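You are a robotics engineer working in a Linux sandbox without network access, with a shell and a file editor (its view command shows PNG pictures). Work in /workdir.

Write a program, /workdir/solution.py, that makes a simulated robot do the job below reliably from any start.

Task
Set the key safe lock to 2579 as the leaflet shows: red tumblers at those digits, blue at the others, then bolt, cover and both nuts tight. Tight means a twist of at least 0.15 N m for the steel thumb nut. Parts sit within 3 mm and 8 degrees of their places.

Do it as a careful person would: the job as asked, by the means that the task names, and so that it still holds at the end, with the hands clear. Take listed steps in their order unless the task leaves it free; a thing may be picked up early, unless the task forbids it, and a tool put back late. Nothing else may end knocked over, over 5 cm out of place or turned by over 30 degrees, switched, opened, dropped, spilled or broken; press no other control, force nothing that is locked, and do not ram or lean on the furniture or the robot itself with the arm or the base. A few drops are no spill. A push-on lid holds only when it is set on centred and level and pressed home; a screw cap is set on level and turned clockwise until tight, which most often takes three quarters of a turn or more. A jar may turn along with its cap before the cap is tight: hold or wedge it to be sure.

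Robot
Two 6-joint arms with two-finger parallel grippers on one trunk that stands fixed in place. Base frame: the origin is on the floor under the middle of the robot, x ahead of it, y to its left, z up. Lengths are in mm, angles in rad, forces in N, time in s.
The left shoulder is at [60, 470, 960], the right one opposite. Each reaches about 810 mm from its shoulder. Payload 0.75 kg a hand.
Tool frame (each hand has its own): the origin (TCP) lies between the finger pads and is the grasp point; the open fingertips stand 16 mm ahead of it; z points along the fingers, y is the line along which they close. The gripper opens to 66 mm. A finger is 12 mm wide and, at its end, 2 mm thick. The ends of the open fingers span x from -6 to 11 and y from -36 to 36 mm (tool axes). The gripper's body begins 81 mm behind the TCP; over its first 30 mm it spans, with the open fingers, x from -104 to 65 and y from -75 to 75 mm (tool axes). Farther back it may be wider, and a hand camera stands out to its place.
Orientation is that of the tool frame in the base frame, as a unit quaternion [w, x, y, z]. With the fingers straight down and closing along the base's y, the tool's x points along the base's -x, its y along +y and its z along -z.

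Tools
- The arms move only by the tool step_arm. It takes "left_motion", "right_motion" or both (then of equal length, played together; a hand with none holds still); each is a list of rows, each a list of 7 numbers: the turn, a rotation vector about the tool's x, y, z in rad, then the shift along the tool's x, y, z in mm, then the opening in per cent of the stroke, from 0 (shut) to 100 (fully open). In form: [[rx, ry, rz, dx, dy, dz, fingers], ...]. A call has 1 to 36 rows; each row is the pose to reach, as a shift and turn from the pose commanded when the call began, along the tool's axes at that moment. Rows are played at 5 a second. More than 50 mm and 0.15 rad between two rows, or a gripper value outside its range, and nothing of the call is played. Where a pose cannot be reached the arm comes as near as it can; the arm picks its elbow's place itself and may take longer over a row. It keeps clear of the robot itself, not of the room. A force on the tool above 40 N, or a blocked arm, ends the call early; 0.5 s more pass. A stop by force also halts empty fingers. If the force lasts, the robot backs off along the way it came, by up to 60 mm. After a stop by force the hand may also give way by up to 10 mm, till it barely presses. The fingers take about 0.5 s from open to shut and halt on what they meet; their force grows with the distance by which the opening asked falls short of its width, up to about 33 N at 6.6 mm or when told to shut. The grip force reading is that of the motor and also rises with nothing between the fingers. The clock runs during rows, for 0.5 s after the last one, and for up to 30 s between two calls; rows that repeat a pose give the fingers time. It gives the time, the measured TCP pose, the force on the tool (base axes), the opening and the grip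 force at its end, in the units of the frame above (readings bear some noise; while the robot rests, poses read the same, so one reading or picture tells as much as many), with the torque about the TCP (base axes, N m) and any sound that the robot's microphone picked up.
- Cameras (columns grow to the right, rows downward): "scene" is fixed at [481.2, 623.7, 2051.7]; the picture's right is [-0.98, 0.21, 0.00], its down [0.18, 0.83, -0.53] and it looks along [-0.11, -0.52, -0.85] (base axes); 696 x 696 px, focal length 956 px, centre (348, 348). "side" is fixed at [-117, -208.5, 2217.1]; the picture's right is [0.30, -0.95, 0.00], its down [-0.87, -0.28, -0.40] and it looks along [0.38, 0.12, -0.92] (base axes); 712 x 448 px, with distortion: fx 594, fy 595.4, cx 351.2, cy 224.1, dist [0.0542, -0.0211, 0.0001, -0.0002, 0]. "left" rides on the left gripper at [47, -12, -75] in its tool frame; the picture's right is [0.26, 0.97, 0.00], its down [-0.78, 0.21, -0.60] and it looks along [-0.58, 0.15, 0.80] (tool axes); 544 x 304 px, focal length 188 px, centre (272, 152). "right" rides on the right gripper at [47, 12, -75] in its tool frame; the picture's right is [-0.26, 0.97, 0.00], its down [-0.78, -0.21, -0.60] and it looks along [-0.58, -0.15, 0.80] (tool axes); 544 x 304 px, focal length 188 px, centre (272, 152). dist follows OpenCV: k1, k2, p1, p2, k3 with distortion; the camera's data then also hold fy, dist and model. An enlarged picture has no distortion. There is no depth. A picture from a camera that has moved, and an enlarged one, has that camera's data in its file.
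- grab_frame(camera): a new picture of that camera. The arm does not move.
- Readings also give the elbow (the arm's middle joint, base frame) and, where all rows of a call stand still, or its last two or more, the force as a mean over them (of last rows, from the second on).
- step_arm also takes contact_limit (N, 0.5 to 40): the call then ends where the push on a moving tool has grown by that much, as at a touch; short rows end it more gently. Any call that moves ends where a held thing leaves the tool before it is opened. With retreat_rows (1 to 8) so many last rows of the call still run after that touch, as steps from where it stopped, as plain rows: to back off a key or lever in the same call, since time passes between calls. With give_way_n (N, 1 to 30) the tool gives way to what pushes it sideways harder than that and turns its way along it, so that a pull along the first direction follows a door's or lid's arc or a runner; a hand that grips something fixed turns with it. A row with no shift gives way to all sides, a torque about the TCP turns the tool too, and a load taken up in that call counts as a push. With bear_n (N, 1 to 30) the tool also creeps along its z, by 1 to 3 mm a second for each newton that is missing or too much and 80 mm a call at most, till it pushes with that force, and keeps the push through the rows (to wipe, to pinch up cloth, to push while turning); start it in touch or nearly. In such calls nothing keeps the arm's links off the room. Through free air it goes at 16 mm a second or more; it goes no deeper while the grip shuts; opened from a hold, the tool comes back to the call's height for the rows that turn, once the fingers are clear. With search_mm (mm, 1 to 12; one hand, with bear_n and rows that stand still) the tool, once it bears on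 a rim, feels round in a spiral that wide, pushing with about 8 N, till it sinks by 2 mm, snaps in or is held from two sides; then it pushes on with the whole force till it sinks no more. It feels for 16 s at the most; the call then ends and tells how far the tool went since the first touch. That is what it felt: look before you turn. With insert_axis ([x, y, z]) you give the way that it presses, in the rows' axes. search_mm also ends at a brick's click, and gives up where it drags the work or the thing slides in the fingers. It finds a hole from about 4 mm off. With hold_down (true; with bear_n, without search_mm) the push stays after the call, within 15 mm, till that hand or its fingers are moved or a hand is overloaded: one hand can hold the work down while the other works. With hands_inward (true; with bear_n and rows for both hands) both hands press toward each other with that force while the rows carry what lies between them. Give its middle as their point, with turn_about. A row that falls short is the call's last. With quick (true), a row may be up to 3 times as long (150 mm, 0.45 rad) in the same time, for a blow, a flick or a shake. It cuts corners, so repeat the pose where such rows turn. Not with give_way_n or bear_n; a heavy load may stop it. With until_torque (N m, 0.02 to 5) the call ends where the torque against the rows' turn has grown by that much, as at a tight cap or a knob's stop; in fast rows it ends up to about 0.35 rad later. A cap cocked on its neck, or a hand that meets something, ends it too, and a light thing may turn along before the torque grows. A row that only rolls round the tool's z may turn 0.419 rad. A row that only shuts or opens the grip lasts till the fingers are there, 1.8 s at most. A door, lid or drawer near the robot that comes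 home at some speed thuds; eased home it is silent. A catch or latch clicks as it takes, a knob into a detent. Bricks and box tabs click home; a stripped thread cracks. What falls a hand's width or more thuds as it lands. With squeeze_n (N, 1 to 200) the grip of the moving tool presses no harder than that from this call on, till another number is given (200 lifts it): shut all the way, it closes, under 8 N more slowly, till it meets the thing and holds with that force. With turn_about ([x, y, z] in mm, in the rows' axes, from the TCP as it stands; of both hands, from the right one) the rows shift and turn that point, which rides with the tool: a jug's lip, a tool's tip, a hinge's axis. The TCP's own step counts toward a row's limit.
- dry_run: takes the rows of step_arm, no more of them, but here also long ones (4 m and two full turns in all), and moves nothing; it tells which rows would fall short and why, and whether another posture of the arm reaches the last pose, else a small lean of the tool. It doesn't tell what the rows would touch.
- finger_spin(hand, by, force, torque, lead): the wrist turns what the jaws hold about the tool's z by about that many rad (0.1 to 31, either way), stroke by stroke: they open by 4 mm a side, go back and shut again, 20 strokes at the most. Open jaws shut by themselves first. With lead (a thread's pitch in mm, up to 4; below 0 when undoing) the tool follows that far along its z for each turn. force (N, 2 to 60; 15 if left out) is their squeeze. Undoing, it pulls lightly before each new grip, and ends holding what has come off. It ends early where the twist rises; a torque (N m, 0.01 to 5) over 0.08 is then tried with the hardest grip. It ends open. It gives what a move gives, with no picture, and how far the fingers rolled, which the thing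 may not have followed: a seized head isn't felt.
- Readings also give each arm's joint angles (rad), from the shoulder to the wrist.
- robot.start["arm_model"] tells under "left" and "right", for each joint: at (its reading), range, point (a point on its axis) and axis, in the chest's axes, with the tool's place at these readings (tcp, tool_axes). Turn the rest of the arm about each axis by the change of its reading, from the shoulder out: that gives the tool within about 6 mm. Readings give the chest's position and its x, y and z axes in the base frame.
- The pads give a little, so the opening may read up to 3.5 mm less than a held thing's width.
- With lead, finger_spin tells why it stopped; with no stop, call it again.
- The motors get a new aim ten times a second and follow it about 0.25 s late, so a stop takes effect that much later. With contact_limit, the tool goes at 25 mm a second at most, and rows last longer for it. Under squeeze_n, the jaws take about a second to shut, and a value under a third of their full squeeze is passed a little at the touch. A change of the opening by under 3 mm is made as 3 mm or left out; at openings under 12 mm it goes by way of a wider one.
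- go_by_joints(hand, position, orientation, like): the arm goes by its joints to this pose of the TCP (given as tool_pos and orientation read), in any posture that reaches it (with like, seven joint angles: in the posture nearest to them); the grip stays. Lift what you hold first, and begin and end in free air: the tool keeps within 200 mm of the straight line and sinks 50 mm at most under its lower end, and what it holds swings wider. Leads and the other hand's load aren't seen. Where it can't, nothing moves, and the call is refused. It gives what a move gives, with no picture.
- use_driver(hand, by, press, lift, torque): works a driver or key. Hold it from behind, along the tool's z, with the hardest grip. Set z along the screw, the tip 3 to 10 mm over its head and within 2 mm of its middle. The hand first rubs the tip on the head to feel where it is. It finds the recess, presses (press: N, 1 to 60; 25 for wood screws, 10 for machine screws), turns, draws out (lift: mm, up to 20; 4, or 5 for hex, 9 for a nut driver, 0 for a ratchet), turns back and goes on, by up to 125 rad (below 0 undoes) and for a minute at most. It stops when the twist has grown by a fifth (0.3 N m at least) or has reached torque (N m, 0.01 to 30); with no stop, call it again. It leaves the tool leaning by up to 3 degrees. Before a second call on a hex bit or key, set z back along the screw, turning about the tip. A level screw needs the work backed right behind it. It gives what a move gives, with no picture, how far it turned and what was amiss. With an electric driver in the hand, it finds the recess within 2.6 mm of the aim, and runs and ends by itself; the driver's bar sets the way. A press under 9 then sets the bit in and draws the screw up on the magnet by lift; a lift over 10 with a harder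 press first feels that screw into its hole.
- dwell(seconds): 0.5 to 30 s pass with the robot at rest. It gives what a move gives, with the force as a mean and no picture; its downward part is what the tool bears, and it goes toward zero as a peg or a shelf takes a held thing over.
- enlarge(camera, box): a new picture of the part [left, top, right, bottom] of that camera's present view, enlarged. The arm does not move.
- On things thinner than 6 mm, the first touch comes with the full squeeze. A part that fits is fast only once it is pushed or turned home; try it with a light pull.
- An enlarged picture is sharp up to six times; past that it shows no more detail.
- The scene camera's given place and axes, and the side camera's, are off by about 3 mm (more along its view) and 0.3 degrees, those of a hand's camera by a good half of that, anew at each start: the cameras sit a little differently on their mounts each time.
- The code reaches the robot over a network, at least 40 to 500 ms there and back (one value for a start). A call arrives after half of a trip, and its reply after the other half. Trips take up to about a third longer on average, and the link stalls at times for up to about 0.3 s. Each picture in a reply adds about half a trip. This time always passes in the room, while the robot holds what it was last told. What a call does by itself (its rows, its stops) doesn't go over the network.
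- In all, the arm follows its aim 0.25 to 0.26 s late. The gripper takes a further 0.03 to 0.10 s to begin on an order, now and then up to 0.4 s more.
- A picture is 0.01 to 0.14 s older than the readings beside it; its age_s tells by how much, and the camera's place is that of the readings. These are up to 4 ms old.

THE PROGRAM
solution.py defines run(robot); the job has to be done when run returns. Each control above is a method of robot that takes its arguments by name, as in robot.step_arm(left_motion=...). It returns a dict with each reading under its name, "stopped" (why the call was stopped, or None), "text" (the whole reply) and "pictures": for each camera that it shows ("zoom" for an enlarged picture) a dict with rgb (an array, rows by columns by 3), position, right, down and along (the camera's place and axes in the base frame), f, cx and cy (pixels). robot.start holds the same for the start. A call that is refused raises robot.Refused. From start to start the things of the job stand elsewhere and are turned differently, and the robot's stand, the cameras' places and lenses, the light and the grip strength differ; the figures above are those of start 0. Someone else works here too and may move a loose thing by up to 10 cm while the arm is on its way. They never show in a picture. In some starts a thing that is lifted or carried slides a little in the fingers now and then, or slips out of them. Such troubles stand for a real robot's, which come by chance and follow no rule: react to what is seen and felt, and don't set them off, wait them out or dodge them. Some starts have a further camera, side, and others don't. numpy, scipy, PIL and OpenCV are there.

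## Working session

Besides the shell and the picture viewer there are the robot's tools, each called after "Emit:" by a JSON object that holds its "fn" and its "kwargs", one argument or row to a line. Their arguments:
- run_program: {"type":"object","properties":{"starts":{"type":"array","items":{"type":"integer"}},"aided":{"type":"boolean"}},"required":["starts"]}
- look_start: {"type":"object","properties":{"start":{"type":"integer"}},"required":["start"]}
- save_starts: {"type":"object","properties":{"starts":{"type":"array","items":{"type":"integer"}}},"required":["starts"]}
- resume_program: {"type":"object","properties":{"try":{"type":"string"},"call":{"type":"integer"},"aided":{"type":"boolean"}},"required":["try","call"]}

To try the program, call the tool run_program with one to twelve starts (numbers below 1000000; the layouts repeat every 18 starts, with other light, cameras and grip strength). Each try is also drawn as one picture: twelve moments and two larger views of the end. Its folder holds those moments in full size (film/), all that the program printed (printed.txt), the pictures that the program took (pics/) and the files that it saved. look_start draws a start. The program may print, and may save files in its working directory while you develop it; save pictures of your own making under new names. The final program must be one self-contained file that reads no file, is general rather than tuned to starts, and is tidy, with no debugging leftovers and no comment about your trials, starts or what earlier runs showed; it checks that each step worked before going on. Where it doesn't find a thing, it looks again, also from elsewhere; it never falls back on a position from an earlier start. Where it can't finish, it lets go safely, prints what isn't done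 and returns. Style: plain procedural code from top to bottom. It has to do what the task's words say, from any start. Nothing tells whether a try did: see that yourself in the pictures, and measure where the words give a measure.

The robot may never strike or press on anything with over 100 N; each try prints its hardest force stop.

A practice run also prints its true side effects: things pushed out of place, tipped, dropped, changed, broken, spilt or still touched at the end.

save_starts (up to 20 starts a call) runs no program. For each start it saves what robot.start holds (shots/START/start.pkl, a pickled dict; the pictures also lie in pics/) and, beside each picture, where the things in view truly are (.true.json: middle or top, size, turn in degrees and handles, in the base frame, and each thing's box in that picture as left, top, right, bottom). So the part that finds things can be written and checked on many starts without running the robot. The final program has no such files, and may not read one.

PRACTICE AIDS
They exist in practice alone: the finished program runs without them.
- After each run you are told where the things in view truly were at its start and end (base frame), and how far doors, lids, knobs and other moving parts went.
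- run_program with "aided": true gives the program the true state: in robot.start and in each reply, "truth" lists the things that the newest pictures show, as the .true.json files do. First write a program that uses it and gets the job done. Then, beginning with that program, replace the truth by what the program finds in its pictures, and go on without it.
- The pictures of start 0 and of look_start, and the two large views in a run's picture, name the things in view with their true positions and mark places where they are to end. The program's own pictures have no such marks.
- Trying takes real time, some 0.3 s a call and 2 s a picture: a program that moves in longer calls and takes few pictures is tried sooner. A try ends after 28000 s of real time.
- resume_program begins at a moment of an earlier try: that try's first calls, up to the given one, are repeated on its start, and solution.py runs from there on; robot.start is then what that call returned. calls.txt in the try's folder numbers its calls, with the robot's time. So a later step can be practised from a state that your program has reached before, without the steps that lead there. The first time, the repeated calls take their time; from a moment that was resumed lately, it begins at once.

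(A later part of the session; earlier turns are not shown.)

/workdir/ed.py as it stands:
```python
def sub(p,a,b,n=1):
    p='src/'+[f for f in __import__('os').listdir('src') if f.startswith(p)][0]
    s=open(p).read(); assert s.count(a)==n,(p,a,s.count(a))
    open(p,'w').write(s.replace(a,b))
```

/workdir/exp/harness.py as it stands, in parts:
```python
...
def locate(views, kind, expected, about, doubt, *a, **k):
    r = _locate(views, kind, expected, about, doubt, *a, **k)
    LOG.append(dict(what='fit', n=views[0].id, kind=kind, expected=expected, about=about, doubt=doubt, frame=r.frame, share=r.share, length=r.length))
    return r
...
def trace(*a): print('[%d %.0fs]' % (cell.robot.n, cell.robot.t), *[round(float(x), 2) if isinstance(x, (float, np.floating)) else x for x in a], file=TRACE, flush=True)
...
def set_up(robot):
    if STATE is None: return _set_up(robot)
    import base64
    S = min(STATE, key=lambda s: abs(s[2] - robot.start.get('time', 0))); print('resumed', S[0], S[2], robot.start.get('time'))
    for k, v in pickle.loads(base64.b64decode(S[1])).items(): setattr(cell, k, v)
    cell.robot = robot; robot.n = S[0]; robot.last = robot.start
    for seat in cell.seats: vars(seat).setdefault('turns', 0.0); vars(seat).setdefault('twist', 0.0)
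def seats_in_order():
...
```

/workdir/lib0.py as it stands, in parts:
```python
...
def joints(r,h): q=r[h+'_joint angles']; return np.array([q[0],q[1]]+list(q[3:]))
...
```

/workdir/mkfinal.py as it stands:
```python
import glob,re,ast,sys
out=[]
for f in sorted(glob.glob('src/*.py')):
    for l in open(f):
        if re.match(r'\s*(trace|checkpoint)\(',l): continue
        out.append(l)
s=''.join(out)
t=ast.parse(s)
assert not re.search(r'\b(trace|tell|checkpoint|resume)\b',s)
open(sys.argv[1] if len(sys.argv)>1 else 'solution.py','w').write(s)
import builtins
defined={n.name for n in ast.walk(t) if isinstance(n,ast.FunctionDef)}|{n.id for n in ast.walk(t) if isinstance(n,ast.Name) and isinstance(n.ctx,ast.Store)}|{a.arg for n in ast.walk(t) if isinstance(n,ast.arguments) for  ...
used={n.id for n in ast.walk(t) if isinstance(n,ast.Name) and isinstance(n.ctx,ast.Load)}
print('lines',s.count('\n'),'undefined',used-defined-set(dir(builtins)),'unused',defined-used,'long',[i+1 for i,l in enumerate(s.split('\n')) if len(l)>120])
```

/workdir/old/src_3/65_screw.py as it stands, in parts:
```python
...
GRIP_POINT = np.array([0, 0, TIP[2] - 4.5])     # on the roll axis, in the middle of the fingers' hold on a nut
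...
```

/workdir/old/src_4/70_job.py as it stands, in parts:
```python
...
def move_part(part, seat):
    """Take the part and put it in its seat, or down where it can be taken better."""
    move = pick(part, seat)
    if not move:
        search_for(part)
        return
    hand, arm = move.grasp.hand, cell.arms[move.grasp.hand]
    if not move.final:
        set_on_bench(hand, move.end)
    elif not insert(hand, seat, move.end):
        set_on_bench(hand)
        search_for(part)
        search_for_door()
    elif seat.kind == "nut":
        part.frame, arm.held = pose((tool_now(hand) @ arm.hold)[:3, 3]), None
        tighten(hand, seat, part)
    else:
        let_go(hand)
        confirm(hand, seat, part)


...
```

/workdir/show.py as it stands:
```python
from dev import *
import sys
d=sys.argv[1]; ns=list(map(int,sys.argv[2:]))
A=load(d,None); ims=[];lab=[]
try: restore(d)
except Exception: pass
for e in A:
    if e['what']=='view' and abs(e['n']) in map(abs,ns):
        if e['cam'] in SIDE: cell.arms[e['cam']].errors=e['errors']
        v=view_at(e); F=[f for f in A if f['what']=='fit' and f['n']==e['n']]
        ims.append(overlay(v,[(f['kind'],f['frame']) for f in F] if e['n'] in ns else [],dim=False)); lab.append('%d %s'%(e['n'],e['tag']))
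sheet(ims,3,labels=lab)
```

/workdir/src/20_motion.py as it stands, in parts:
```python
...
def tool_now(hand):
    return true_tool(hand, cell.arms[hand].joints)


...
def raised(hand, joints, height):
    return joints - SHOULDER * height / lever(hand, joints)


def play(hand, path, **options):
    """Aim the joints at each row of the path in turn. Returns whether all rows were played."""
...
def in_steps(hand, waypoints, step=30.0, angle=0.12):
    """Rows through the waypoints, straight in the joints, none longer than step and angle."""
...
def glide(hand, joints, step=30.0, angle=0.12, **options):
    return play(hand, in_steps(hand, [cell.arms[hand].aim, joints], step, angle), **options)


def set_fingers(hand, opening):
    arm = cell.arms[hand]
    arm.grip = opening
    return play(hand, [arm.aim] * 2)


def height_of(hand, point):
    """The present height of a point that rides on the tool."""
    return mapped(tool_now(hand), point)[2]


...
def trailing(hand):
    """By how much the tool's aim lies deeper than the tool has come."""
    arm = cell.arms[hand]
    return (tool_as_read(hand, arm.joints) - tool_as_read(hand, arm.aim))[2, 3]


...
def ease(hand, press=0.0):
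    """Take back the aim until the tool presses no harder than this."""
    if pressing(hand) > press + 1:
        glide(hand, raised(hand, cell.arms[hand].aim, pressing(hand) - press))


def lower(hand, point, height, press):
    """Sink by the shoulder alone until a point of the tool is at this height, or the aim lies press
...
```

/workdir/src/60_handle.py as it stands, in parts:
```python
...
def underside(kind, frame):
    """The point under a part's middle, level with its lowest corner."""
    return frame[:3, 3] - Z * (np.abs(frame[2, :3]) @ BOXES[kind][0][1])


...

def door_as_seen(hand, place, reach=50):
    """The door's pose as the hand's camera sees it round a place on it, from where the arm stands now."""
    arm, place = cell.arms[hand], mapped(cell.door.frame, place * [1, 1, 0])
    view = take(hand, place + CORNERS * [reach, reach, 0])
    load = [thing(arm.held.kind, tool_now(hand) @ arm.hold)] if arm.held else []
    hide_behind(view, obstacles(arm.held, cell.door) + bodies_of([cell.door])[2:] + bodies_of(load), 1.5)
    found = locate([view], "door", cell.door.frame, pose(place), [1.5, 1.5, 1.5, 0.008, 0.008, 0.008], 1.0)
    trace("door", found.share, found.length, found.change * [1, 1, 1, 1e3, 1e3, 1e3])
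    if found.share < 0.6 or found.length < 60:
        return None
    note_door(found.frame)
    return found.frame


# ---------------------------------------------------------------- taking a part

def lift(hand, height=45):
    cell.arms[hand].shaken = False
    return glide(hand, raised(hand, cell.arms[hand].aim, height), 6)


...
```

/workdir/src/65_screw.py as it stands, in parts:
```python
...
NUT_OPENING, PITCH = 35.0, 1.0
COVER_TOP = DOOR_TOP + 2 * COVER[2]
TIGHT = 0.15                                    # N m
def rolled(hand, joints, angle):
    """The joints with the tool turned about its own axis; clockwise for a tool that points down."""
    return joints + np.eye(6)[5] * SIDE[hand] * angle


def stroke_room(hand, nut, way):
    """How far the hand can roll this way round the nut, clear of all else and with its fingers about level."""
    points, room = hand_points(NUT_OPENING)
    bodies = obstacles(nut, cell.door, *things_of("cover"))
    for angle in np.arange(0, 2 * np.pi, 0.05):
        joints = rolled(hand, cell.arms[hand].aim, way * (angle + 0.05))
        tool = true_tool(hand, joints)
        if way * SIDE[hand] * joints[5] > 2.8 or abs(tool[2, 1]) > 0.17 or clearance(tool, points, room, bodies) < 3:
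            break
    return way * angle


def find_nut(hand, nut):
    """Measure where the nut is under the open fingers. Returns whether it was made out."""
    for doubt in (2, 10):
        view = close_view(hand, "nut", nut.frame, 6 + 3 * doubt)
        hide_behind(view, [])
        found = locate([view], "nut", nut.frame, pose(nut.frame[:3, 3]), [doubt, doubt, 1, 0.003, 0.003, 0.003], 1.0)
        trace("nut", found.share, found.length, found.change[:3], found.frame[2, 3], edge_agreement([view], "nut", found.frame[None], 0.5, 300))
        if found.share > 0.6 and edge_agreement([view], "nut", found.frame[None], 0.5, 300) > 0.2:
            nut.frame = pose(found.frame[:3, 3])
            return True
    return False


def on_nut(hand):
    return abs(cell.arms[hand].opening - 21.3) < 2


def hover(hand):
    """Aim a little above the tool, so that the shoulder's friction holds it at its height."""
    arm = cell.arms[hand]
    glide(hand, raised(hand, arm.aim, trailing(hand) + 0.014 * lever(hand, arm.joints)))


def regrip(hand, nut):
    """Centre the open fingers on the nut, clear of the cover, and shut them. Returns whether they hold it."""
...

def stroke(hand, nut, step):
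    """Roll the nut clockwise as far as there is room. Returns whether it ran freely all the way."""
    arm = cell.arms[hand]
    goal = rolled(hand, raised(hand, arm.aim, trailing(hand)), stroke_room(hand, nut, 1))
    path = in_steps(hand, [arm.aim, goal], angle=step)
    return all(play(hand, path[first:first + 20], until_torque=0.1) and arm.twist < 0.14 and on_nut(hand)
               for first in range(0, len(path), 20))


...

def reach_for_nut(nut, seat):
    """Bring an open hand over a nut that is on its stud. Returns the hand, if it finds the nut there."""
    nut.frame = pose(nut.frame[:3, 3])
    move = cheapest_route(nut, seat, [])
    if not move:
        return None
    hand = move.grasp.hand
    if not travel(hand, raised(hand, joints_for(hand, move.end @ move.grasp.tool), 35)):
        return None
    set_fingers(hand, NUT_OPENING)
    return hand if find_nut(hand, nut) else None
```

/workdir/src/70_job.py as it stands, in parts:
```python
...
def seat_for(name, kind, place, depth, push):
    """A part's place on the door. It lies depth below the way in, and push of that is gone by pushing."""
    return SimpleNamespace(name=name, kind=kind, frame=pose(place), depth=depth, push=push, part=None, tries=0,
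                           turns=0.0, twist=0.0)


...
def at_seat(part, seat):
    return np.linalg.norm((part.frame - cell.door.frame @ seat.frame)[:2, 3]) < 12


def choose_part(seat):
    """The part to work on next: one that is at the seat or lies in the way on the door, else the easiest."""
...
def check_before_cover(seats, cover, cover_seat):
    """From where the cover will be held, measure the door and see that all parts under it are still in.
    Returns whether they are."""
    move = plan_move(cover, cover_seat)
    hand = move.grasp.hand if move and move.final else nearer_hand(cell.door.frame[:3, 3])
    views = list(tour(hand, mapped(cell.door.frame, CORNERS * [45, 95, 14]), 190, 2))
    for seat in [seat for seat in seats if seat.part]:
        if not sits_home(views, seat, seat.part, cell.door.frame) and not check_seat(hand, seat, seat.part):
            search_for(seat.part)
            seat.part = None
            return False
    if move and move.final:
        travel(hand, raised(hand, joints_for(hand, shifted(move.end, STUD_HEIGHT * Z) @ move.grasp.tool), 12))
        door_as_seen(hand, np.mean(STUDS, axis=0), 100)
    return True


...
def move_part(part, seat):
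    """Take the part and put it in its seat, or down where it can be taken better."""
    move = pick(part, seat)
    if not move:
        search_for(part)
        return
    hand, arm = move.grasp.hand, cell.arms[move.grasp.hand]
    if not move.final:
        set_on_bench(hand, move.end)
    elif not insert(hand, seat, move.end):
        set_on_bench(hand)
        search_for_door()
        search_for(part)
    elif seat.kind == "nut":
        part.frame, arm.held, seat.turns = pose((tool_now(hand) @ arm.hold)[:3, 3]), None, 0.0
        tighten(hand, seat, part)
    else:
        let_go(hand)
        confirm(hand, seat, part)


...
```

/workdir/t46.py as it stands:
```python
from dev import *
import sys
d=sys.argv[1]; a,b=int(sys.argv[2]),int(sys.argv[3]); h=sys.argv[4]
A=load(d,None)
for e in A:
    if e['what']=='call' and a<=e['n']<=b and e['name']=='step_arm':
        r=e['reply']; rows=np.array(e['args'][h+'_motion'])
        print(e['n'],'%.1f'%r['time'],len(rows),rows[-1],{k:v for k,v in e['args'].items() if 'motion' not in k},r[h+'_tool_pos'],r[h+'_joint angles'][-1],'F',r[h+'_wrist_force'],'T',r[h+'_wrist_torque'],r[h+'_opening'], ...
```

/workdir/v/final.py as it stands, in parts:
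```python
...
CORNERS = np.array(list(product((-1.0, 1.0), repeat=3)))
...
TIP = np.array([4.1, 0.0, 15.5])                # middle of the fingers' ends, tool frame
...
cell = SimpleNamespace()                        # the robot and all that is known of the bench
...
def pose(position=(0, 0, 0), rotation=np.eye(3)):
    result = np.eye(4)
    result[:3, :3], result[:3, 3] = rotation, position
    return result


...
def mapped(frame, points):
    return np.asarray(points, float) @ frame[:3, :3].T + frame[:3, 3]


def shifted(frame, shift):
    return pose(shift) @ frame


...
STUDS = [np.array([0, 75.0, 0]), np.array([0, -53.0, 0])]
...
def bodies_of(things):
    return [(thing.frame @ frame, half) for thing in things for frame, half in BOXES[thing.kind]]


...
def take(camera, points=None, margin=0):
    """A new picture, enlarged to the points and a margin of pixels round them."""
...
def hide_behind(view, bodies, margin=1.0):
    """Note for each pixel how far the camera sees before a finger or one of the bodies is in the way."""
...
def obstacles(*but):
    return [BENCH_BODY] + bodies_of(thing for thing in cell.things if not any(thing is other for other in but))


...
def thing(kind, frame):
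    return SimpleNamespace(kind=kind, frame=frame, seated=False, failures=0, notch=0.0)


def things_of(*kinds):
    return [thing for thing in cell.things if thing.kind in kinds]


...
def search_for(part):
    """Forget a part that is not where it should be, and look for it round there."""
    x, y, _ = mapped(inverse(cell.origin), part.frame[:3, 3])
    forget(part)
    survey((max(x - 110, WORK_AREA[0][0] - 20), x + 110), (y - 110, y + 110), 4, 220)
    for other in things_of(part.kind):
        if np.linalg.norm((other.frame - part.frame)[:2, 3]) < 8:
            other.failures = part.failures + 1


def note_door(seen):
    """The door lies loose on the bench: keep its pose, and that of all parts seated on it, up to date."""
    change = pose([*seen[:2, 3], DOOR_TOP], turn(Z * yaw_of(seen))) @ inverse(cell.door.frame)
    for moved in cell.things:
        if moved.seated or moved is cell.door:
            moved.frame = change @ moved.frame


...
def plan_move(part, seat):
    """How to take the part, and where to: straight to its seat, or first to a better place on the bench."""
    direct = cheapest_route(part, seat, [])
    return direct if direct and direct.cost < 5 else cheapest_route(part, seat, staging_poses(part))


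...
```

```bash
cd /workdir; for s in 38 27; do echo == $s; grep "twists\|friction" runs/023_start$s/trace.txt | cut -c1-80 | paste - - | sed -n 4,24p; done; python t46.py 023_start38 669 706 right | cut -c1-240; python show.py 023_start35 868 966 1066
```

```text
== 38
[665 1158s] friction -0.07	[676 1175s] twists [0.1  0.3  0.29 0.27 0.38 0.33 0.36]
[679 1180s] friction -0.01	[689 1189s] twists [0.12 0.25 0.23 0.2  0.21 0.2  0.12]
[692 1192s] friction -0.02	[702 1201s] twists [0.01 0.28 0.22 0.2  0.17 0.18 0.14]
[705 1204s] friction -0.05	[715 1213s] twists [0.06 0.25 0.25 0.18 0.17 0.17 0.15]
[718 1216s] friction -0.01	[728 1225s] twists [0.04 0.28 0.26 0.19 0.17 0.15 0.08]
[731 1228s] friction -0.01	[741 1237s] twists [0.02 0.26 0.28 0.18 0.21 0.19 0.18]
[744 1240s] friction -0.03	[754 1249s] twists [0.04 0.22 0.22 0.21 0.17 0.16 0.04]
[757 1252s] friction -0.1	[780 1277s] twists [0.02 0.23 0.24 0.23 0.2  0.19 0.11]
[783 1280s] friction -0.03	[793 1289s] twists [0.16 0.24 0.19 0.21 0.17 0.16 0.1 ]
[796 1292s] friction -0.05	[806 1301s] twists [ 0.02  0.27  0.26  0.24  0.23  0.19 -0.01]
[809 1304s] friction -0.01	[819 1313s] twists [0.01 0.24 0.23 0.19 0.06 0.06 0.08]
[822 1316s] friction -0.04	[832 1325s] twists [-0.01  0.26  0.2   0.2   0.18  0.13  0.08]
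[835 1328s] friction -0.01	[845 1337s] twists [0.04 0.27 0.23 0.24 0.19 0.02 0.11]
[848 1340s] friction -0.03	[858 1349s] twists [-0.06  0.25  0.21  0.24  0.19  0.07  0.09]
[861 1352s] friction -0.0	[871 1361s] twists [0.18 0.27 0.2  0.26 0.24 0.18 0.17]
[874 1364s] friction -0.0	[884 1373s] twists [0.03 0.25 0.26 0.21 0.18 0.08 0.07]
[887 1376s] friction -0.02	[897 1386s] twists [0.15 0.2  0.22 0.23 0.21 0.08 0.05]
[900 1388s] friction -0.04	[910 1398s] twists [0.01 0.27 0.22 0.24 0.2  0.2  0.07]
[913 1400s] friction -0.05	[923 1410s] twists [0.14 0.21 0.25 0.19 0.09 0.05 0.05]
[926 1412s] friction -0.02	[936 1422s] twists [0.18 0.23 0.24 0.22 0.15 0.04 0.  ]
[939 1424s] friction -0.03	[949 1434s] twists [0.02 0.26 0.18 0.21 0.14 0.1  0.04]
== 27
[800 1492s] friction -0.05	[816 1519s] twists [0.23 0.32 0.34 0.37 0.39 0.39 0.42]
[819 1524s] friction -0.02	[840 1542s] twists [0.11 0.19 0.21 0.18 0.21 0.15 0.09]
[843 1545s] friction -0.04	[866 1574s] twists [0.13 0.24 0.22 0.19 0.17 0.16 0.14]
[869 1577s] friction -0.01	[879 1587s] twists [0.13 0.2  0.2  0.2  0.17 0.16 0.16]
[882 1590s] friction -0.03	[892 1599s] twists [0.14 0.21 0.21 0.18 0.2  0.19 0.12]
[895 1602s] friction -0.04	[905 1611s] twists [0.14 0.24 0.24 0.19 0.16 0.16 0.16]
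[908 1614s] friction -0.06	[918 1624s] twists [0.11 0.22 0.22 0.17 0.14 0.18 0.16]
[921 1626s] friction -0.03	[931 1636s] twists [0.17 0.2  0.15 0.16 0.15 0.15 0.14]
[934 1639s] friction -0.01	[956 1666s] twists [0.12 0.23 0.21 0.21 0.18 0.01 0.03]
[959 1668s] friction -0.06	[969 1678s] twists [0.21 0.2  0.18 0.19 0.15 0.16 0.02]
[972 1681s] friction -0.01	[982 1690s] twists [0.12 0.22 0.24 0.22 0.18 0.03 0.06]
[985 1693s] friction -0.04	[995 1702s] twists [0.16 0.24 0.2  0.2  0.18 0.18 0.17]
[998 1705s] friction -0.01	[1016 1721s] twists [0.12 0.21 0.19 0.21 0.21 0.19 0.15]
[1019 1723s] friction -0.01	[1039 1740s] twists [ 0.12  0.2   0.24  0.22  0.15  0.2  -0.01]
[1042 1743s] friction -0.03	[1052 1753s] twists [0.11 0.22 0.22 0.18 0.19 0.16 0.14]
[1055 1756s] friction 0.0	[1075 1773s] twists [0.13 0.25 0.23 0.22 0.17 0.18 0.12]
[1078 1775s] friction -0.01	[1088 1785s] twists [0.08 0.22 0.2  0.19 0.17 0.16 0.13]
[1091 1788s] friction -0.03	[1104 1799s] twists [0.1  0.2  0.21 0.24 0.24 0.2  0.18]
[1107 1802s] friction 0.01	[1117 1811s] twists [0.1  0.26 0.22 0.22 0.21 0.21 0.18]
[1120 1814s] friction -0.01	[1142 1832s] twists [0.09 0.23 0.23 0.22 0.18 0.15 0.16]
[1145 1835s] friction 0.04	[1155 1844s] twists [0.11 0.19 0.22 0.25 0.2  0.19 0.17]
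669 1168.4 20 [-0.    0.    1.13 -0.03 -0.04  1.21  0.  ] {'until_torque': 0.1} [372.3, -17.0, 969.8] -0.661 F [-5.7, -7.6, -0.1] T [0.34, -0.17, -0.1] 21.0 33.0 stopped in row 19 (right hand): the torq
670 1169.3 2 [ 0.    0.    0.02 -0.    0.    0.    0.  ] {} [372.2, -17.1, 969.8] -0.661 F [-15.4, -21.6, -6.3] T [0.24, -0.54, 0.12] 21.0 33.1 
671 1170.3 2 [-0.    0.    0.03  0.    0.    0.    0.  ] {} [372.2, -17.0, 969.8] -0.644 F [-10.1, -15.7, -2.6] T [0.42, -0.13, 0.31] 21.0 33.3 
672 1171.3 2 [ 0.   -0.    0.02  0.   -0.    0.    0.  ] {} [372.2, -17.0, 969.9] -0.62 F [-10.9, -16.5, -2.7] T [0.43, -0.17, 0.3] 21.0 32.6 
673 1172.2 2 [-0.   -0.    0.03  0.    0.    0.    0.  ] {} [372.1, -17.1, 969.9] -0.593 F [-17.5, -26.3, -8.4] T [0.28, -0.41, 0.29] 21.0 33.1 
674 1173.2 2 [-0.   -0.    0.03  0.   -0.    0.    0.  ] {} [372.3, -17.0, 969.8] -0.572 F [16.1, 21.8, 13.6] T [-0.27, 0.26, 0.37] 21.0 33.3 
675 1174.2 2 [0.   0.   0.02 0.   0.   0.   0.  ] {} [372.1, -17.1, 969.8] -0.552 F [-17.8, -25.9, -7.6] T [0.33, -0.36, 0.35] 21.0 33.6 
676 1175.2 2 [-0.    0.    0.03 -0.    0.    0.    0.  ] {} [372.0, -17.1, 969.9] -0.525 F [-17.2, -26.3, -8.2] T [0.32, -0.48, 0.38] 21.0 33.3 
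677 1176.3 2 [ 0.   -0.    0.   -0.    0.    0.   53.03] {} [371.2, -17.3, 970.7] -0.503 F [-14.2, -19.7, -7.8] T [0.26, -0.26, 0.03] 35.1 0.0 
678 1177.1 1 [ 0.01 -0.01  0.    0.46 -0.05 -8.58 53.03] {} [371.6, -17.0, 970.9] -0.503 F [12.2, 19.2, 4.6] T [-0.27, 0.19, -0.01] 35.1 0.1 
679 1179.5 9 [ 0.    0.   -2.3  -0.   -0.    0.   53.03] {} [372.9, -17.0, 972.0] -2.794 F [11.8, 18.7, 4.6] T [-0.13, 0.14, -0.02] 35.1 0.0 
681 1180.9 2 [-0.  0. -0.  0.  0.  0.  0.] {} [372.4, -16.4, 971.9] -2.8 F [1.7, 2.4, -0.4] T [0.38, 0.06, 0.03] 21.9 32.9 
682 1182.0 20 [-0.   -0.    1.13  0.03 -0.05  1.32  0.  ] {'until_torque': 0.1} [372.3, -16.5, 971.9] -2.768 F [-7.7, -10.8, 0.0] T [0.33, -0.07, -0.3] 21.9 32.7 stopped in row 3 (right hand): the torqu
683 1182.9 2 [ 0.    0.    0.02  0.    0.   -0.    0.  ] {} [372.3, -16.5, 971.9] -2.77 F [-7.6, -10.7, 0.1] T [0.45, 0.02, 0.13] 21.9 32.8 
684 1183.9 2 [ 0.    0.    0.02  0.    0.   -0.    0.  ] {} [372.3, -16.5, 972.0] -2.752 F [-10.2, -14.7, -1.6] T [0.42, -0.04, 0.26] 21.9 33.5 
685 1184.9 2 [-0.    0.    0.02 -0.    0.   -0.    0.  ] {} [372.1, -16.6, 972.0] -2.731 F [-10.8, -16.5, -2.3] T [0.44, -0.04, 0.24] 21.9 32.8 
686 1185.8 2 [-0.   -0.    0.02  0.    0.   -0.    0.  ] {} [372.2, -16.6, 972.0] -2.702 F [-1.5, -4.6, -0.4] T [0.19, 0.16, 0.2] 21.9 32.1 
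687 1186.8 2 [ 0.    0.    0.02  0.    0.   -0.    0.  ] {} [371.9, -16.7, 972.0] -2.676 F [-8.0, -13.2, -0.3] T [0.29, 0.05, 0.21] 21.6 33.1 
688 1187.8 2 [-0.   -0.    0.02 -0.    0.    0.    0.  ] {} [371.5, -16.8, 972.2] -2.649 F [-10.2, -16.0, -1.9] T [0.43, 0.0, 0.21] 21.6 32.9 
689 1188.8 2 [-0.    0.    0.02  0.    0.   -0.    0.  ] {} [371.3, -17.0, 972.2] -2.625 F [-14.7, -22.2, -5.3] T [0.41, -0.13, 0.13] 21.6 32.9 
690 1190.1 2 [-0.   -0.    0.    0.    0.   -0.   53.03] {} [372.5, -15.8, 971.6] -2.62 F [11.1, 17.1, 6.7] T [-0.28, 0.26, 0.02] 34.5 0.2 
691 1191.1 1 [ 0.01  0.01  0.   -0.13  0.34 -7.41 53.03] {} [371.9, -16.7, 969.2] -2.615 F [-5.0, -8.7, -7.1] T [0.26, -0.15, 0.02] 34.5 0.1 
692 1191.9 1 [-0.    0.   -0.2  -0.    0.    0.   53.03] {} [372.1, -16.8, 971.3] -2.806 F [13.4, 19.7, 4.9] T [-0.22, 0.12, -0.03] 34.5 0.1 
694 1193.2 2 [ 0. -0. -0.  0.  0.  0.  0.] {} [372.5, -16.3, 969.6] -2.812 F [18.1, 27.0, 6.5] T [-0.38, 0.18, 0.01] 21.9 33.2 
695 1194.3 20 [-0.   -0.    1.13  0.04 -0.08  1.98  0.  ] {'until_torque': 0.1} [372.2, -16.6, 969.6] -2.779 F [-0.9, -1.0, 0.7] T [-0.09, 0.23, -0.28] 21.9 32.6 stopped in row 3 (right hand): the torqu
696 1195.3 2 [ 0.    0.    0.02 -0.    0.    0.    0.  ] {} [372.2, -16.6, 969.6] -2.782 F [-3.4, -5.5, -0.9] T [0.3, 0.08, 0.01] 21.9 33.3 
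697 1196.3 2 [ 0.    0.    0.02 -0.    0.   -0.    0.  ] {} [372.2, -16.5, 969.7] -2.773 F [-7.2, -11.5, 0.0] T [0.41, -0.04, 0.29] 21.9 33.0 
698 1197.2 2 [-0.   -0.    0.02  0.   -0.    0.    0.  ] {} [372.2, -16.5, 969.7] -2.749 F [-1.1, -1.4, -0.2] T [0.08, 0.2, 0.22] 21.9 33.2 
699 1198.2 2 [ 0.   -0.    0.02 -0.   -0.   -0.    0.  ] {} [372.0, -16.6, 969.7] -2.716 F [-9.3, -16.2, -1.5] T [0.4, -0.06, 0.21] 21.9 33.1 
700 1199.2 2 [ 0.   -0.    0.02  0.   -0.    0.    0.  ] {} [371.7, -16.8, 969.7] -2.693 F [-16.2, -25.5, -7.3] T [0.23, -0.27, 0.18] 21.6 33.4 
701 1200.2 2 [-0.   -0.    0.02  0.   -0.    0.    0.  ] {} [372.1, -16.6, 969.6] -2.669 F [15.1, 23.0, 11.8] T [-0.35, 0.31, 0.17] 21.6 33.2 
702 1201.1 2 [ 0.   -0.    0.02  0.    0.    0.    0.  ] {} [372.0, -16.6, 969.7] -2.641 F [-7.4, -12.6, -0.5] T [0.36, -0.06, 0.15] 21.6 33.1 
703 1202.1 2 [ 0.   -0.   -0.    0.    0.    0.   53.03] {} [372.4, -16.8, 969.9] -2.634 F [-3.9, -6.3, -2.8] T [0.16, -0.03, 0.04] 34.5 0.0 
704 1203.0 1 [ 0.01  0.01  0.   -0.16  0.36 -8.   53.03] {} [372.2, -16.2, 970.4] -2.63 F [14.6, 20.9, 5.8] T [-0.2, 0.23, -0.01] 34.5 0.1 
705 1203.8 1 [ 0.   -0.   -0.15 -0.   -0.    0.   53.03] {} [372.2, -16.4, 970.9] -2.775 F [-5.4, -8.7, -7.7] T [0.28, -0.13, -0.04] 34.5 0.1 
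```

View /workdir/v/a.png

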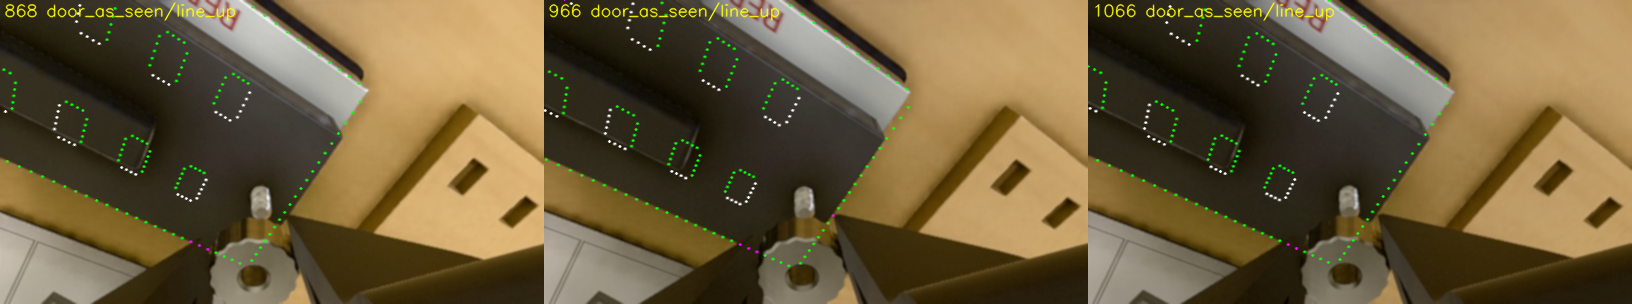

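```bash
cd /workdir; mkdir -p old/src_5; cp src/* old/src_5/; python - <<'E'
from ed import sub
s=open('src/65_screw.py').read()
a=s.index('def stroke(hand'); b=s.index('def reach_for_nut')
s=s[:a]+'''def bear_on(hand):
    """Press the held nut lightly onto its stud: until the thread holds it, it would rise with the hand."""
    lower(hand, TIP, height_of(hand, TIP) - 6, 8)
    ease(hand, 4)


def stroke(hand, nut, step):
    """Roll the nut clockwise as far as there is room. Returns whether it ran freely all the way."""
    arm = cell.arms[hand]
    goal = rolled(hand, raised(hand, arm.aim, min(0, trailing(hand))), stroke_room(hand, nut, 1))
    path = in_steps(hand, [arm.aim, goal], angle=step)
    return all(play(hand, path[first:first + 20], until_torque=0.1) and arm.twist < 0.14 and on_nut(hand)
               for first in range(0, len(path), 20))


def twist_in_steps(hand):
    """Roll on clockwise by small steps. Returns the twist that the wrist then reads, its friction included."""
    arm, twists = cell.arms[hand], []
    for _ in range(7):
        play(hand, [rolled(hand, arm.aim, 0.025)] * 2)
        twists.append(arm.twist)
    trace("twists", np.array(twists))
    return sorted(twists)[-3]


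def roll_back(hand, nut, short):
    """Open the fingers and turn them back round the nut, or above it if they have come off its middle.
    Stopping short makes them meet its ridges differently."""
    arm = cell.arms[hand]
    astray = np.hypot(*(mapped(tool_now(hand), GRIP_POINT) - nut.frame[:3, 3])[:2]) > 4 or not on_nut(hand)
    set_fingers(hand, NUT_OPENING)
    hover(hand)
    room = stroke_room(hand, nut, -1)
    if astray:
        lift(hand)
    glide(hand, rolled(hand, arm.aim, min(0, room + short)), angle=0.3)


def is_tight(twists):
    """Two tests must reach the twist asked for; one of them by a good margin, if the grip can give that."""
    return len(twists) > 1 and sorted(twists)[-2] > TIGHT and (max(twists) > 1.45 * TIGHT or len(twists) > 9)


def screw_down(hand, seat, nut):
    """Turn the nut down its stud, stroke by stroke, until the fingers slip on it. Returns whether it is tight."""
    arm, friction = cell.arms[hand], []
    for _ in range(100):
        if seat.turns > 12 or arm.grip and not regrip(hand, nut):
            break
        starting = seat.turns < 1.5
        nearly_down = seat.turns > 5 or not starting and underside("nut", nut.frame)[2] < COVER_TOP + 3.5
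        if starting:
            bear_on(hand)
        start = arm.joints[5]
        free = stroke(hand, nut, 0.06 if nearly_down else 0.14)
        turns = abs(arm.joints[5] - start) / (2 * np.pi)
        seat.turns, nut.frame = seat.turns + turns, shifted(nut.frame, -Z * PITCH * turns)
        trace("stroke", turns, seat.turns, free, arm.twist, trailing(hand), height_of(hand, TIP), arm.opening)
        if on_nut(hand) and starting:
            bear_on(hand)
        elif on_nut(hand) and (nearly_down and not free or seat.turns > 7.5):
            seat.twists.append(twist_in_steps(hand))
        elif free:
            seat.twists = []
        roll_back(hand, nut, 0.13 * (len(seat.twists) % 3))
        friction.append(abs(arm.twist))
        trace("friction", arm.twist)
        if is_tight(np.array(seat.twists) - np.median(friction)):
            return True
    return False


'''+s[b:]
open('src/65_screw.py','w').write(s)
sub('65','bodies = obstacles(nut, cell.door, *things_of("cover"))','bodies = obstacles(nut, cell.door, *(part for part in cell.things if part.seated))')
sub('65','0.5, 300) > 0.2:','0.5, 300) > 0.26:')
sub('70','turns=0.0, twist=0.0)','turns=0.0, twists=[])')
sub('70','[:2, 3]) < 12\n','[:2, 3]) < 8\n')
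sub('70','''        part.frame, arm.held, seat.turns = pose((tool_now(hand) @ arm.hold)[:3, 3]), None, 0.0
''','''        part.frame, arm.held = pose((tool_now(hand) @ arm.hold)[:3, 3]), None
        seat.turns, seat.twists = 0.0, []
''')
s=open('src/60_handle.py').read()
a=s.index('def door_as_seen'); b=s.index('# ---------------------------------------------------------------- taking a part')
s=s[:a]+'''def door_as_seen(hand, place, reaches=(50, 110)):
    """The door's pose as the hand's camera sees it round a place on it, from where the arm stands now."""
    arm, place = cell.arms[hand], mapped(cell.door.frame, place * [1, 1, 0])
    load = [thing(arm.held.kind, tool_now(hand) @ arm.hold)] if arm.held else []
    for reach in reaches:
        view = take(hand, place + CORNERS * [reach, reach, 0])
        hide_behind(view, obstacles(arm.held, cell.door) + bodies_of([cell.door])[2:] + bodies_of(load), 1.5)
        found = locate([view], "door", cell.door.frame, pose(place), [1.5, 1.5, 1.5, 0.008, 0.008, 0.008], 1.0)
        trace("door", found.share, found.length, found.change * [1, 1, 1, 1e3, 1e3, 1e3])
        if found.share > 0.6 and found.length > 60:
            note_door(found.frame)
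            return found.frame
    return None


'''+s[b:]
open('src/60_handle.py','w').write(s)
sub('70','np.mean(STUDS, axis=0), 100)','np.mean(STUDS, axis=0), [100])')
h=open('exp/harness.py').read().replace("vars(seat).setdefault('twist', 0.0)","vars(seat).setdefault('twists', [])")
open('exp/harness.py','w').write(h)
E
cat > t54.py <<'E'
from dev import *
import time
for k,v in pickle.load(open('runs/023_start59/state_955.pkl','rb')).items(): setattr(cell,k,v)
seat=cell.seats[-1]; part=choose_part(seat); print(part.frame.round(2),at_seat(part,seat))
t=time.time(); m=plan_move(part,seat); print(time.time()-t)
if m: print(m.cost,m.final,m.grasp.hand,m.grasp.width,(m.start@m.grasp.tool).round(2),m.end.round(2))
E
python t54.py; grep -h "\] door " runs/023_*/trace.txt | grep -v search | awk '{print $4,$5}' | sort -k2 -n | head -30 | tr '\n' ';'
```

```text
[[  0.    -0.88  -0.48 472.62]
 [ -0.    -0.48   0.88 -36.07]
 [ -1.    -0.    -0.   961.97]
 [  0.     0.     0.     1.  ]] False
11.194660902023315
17.604256649112866 False left 22 [[ -0.34   0.88   0.34 469.06]
 [  0.62   0.48  -0.62 -29.61]
 [ -0.71   0.    -0.71 972.65]
 [  0.     0.     0.     1.  ]] [[ -0.92  -0.38   0.   380.26]
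 [  0.38  -0.92   0.   -33.65]
 [  0.     0.     1.   912.5 ]
 [  0.     0.     0.     1.  ]]
0.87 52.62;1.0 52.68;1.0 56.78;1.0 56.78;1.0 60.82;1.0 60.82;1.0 134.57;0.98 145.21;0.83 148.74;1.0 150.74;1.0 150.74;0.98 153.3;1.0 153.3;1.0 155.12;0.89 157.59;1.0 157.7;1.0 157.7;1.0 157.7;0.93 158.37;0.95 158.37;0.98 158.83;0.93 159.63;1.0 159.84;0.96 161.32;0.97 161.32;0.97 161.32;0.98 161.32;1.0 161.32;1.0 161.32;1.0 161.32;
```

```bash
cd /workdir && ls src && wc -l src/*.py && python mkfinal.py v/final.py
```

```text
10_geometry.py
20_motion.py
30_vision.py
35_calibrate.py
37_find.py
40_travel.py
45_survey.py
50_plan.py
60_handle.py
65_screw.py
70_job.py
  187 src/10_geometry.py
  148 src/20_motion.py
  358 src/30_vision.py
   53 src/35_calibrate.py
   57 src/37_find.py
   99 src/40_travel.py
  185 src/45_survey.py
  116 src/50_plan.py
  252 src/60_handle.py
  155 src/65_screw.py
  187 src/70_job.py
 1797 total
lines 1775 undefined set() unused {'run', 'attempt', '_'} long [1040]
```

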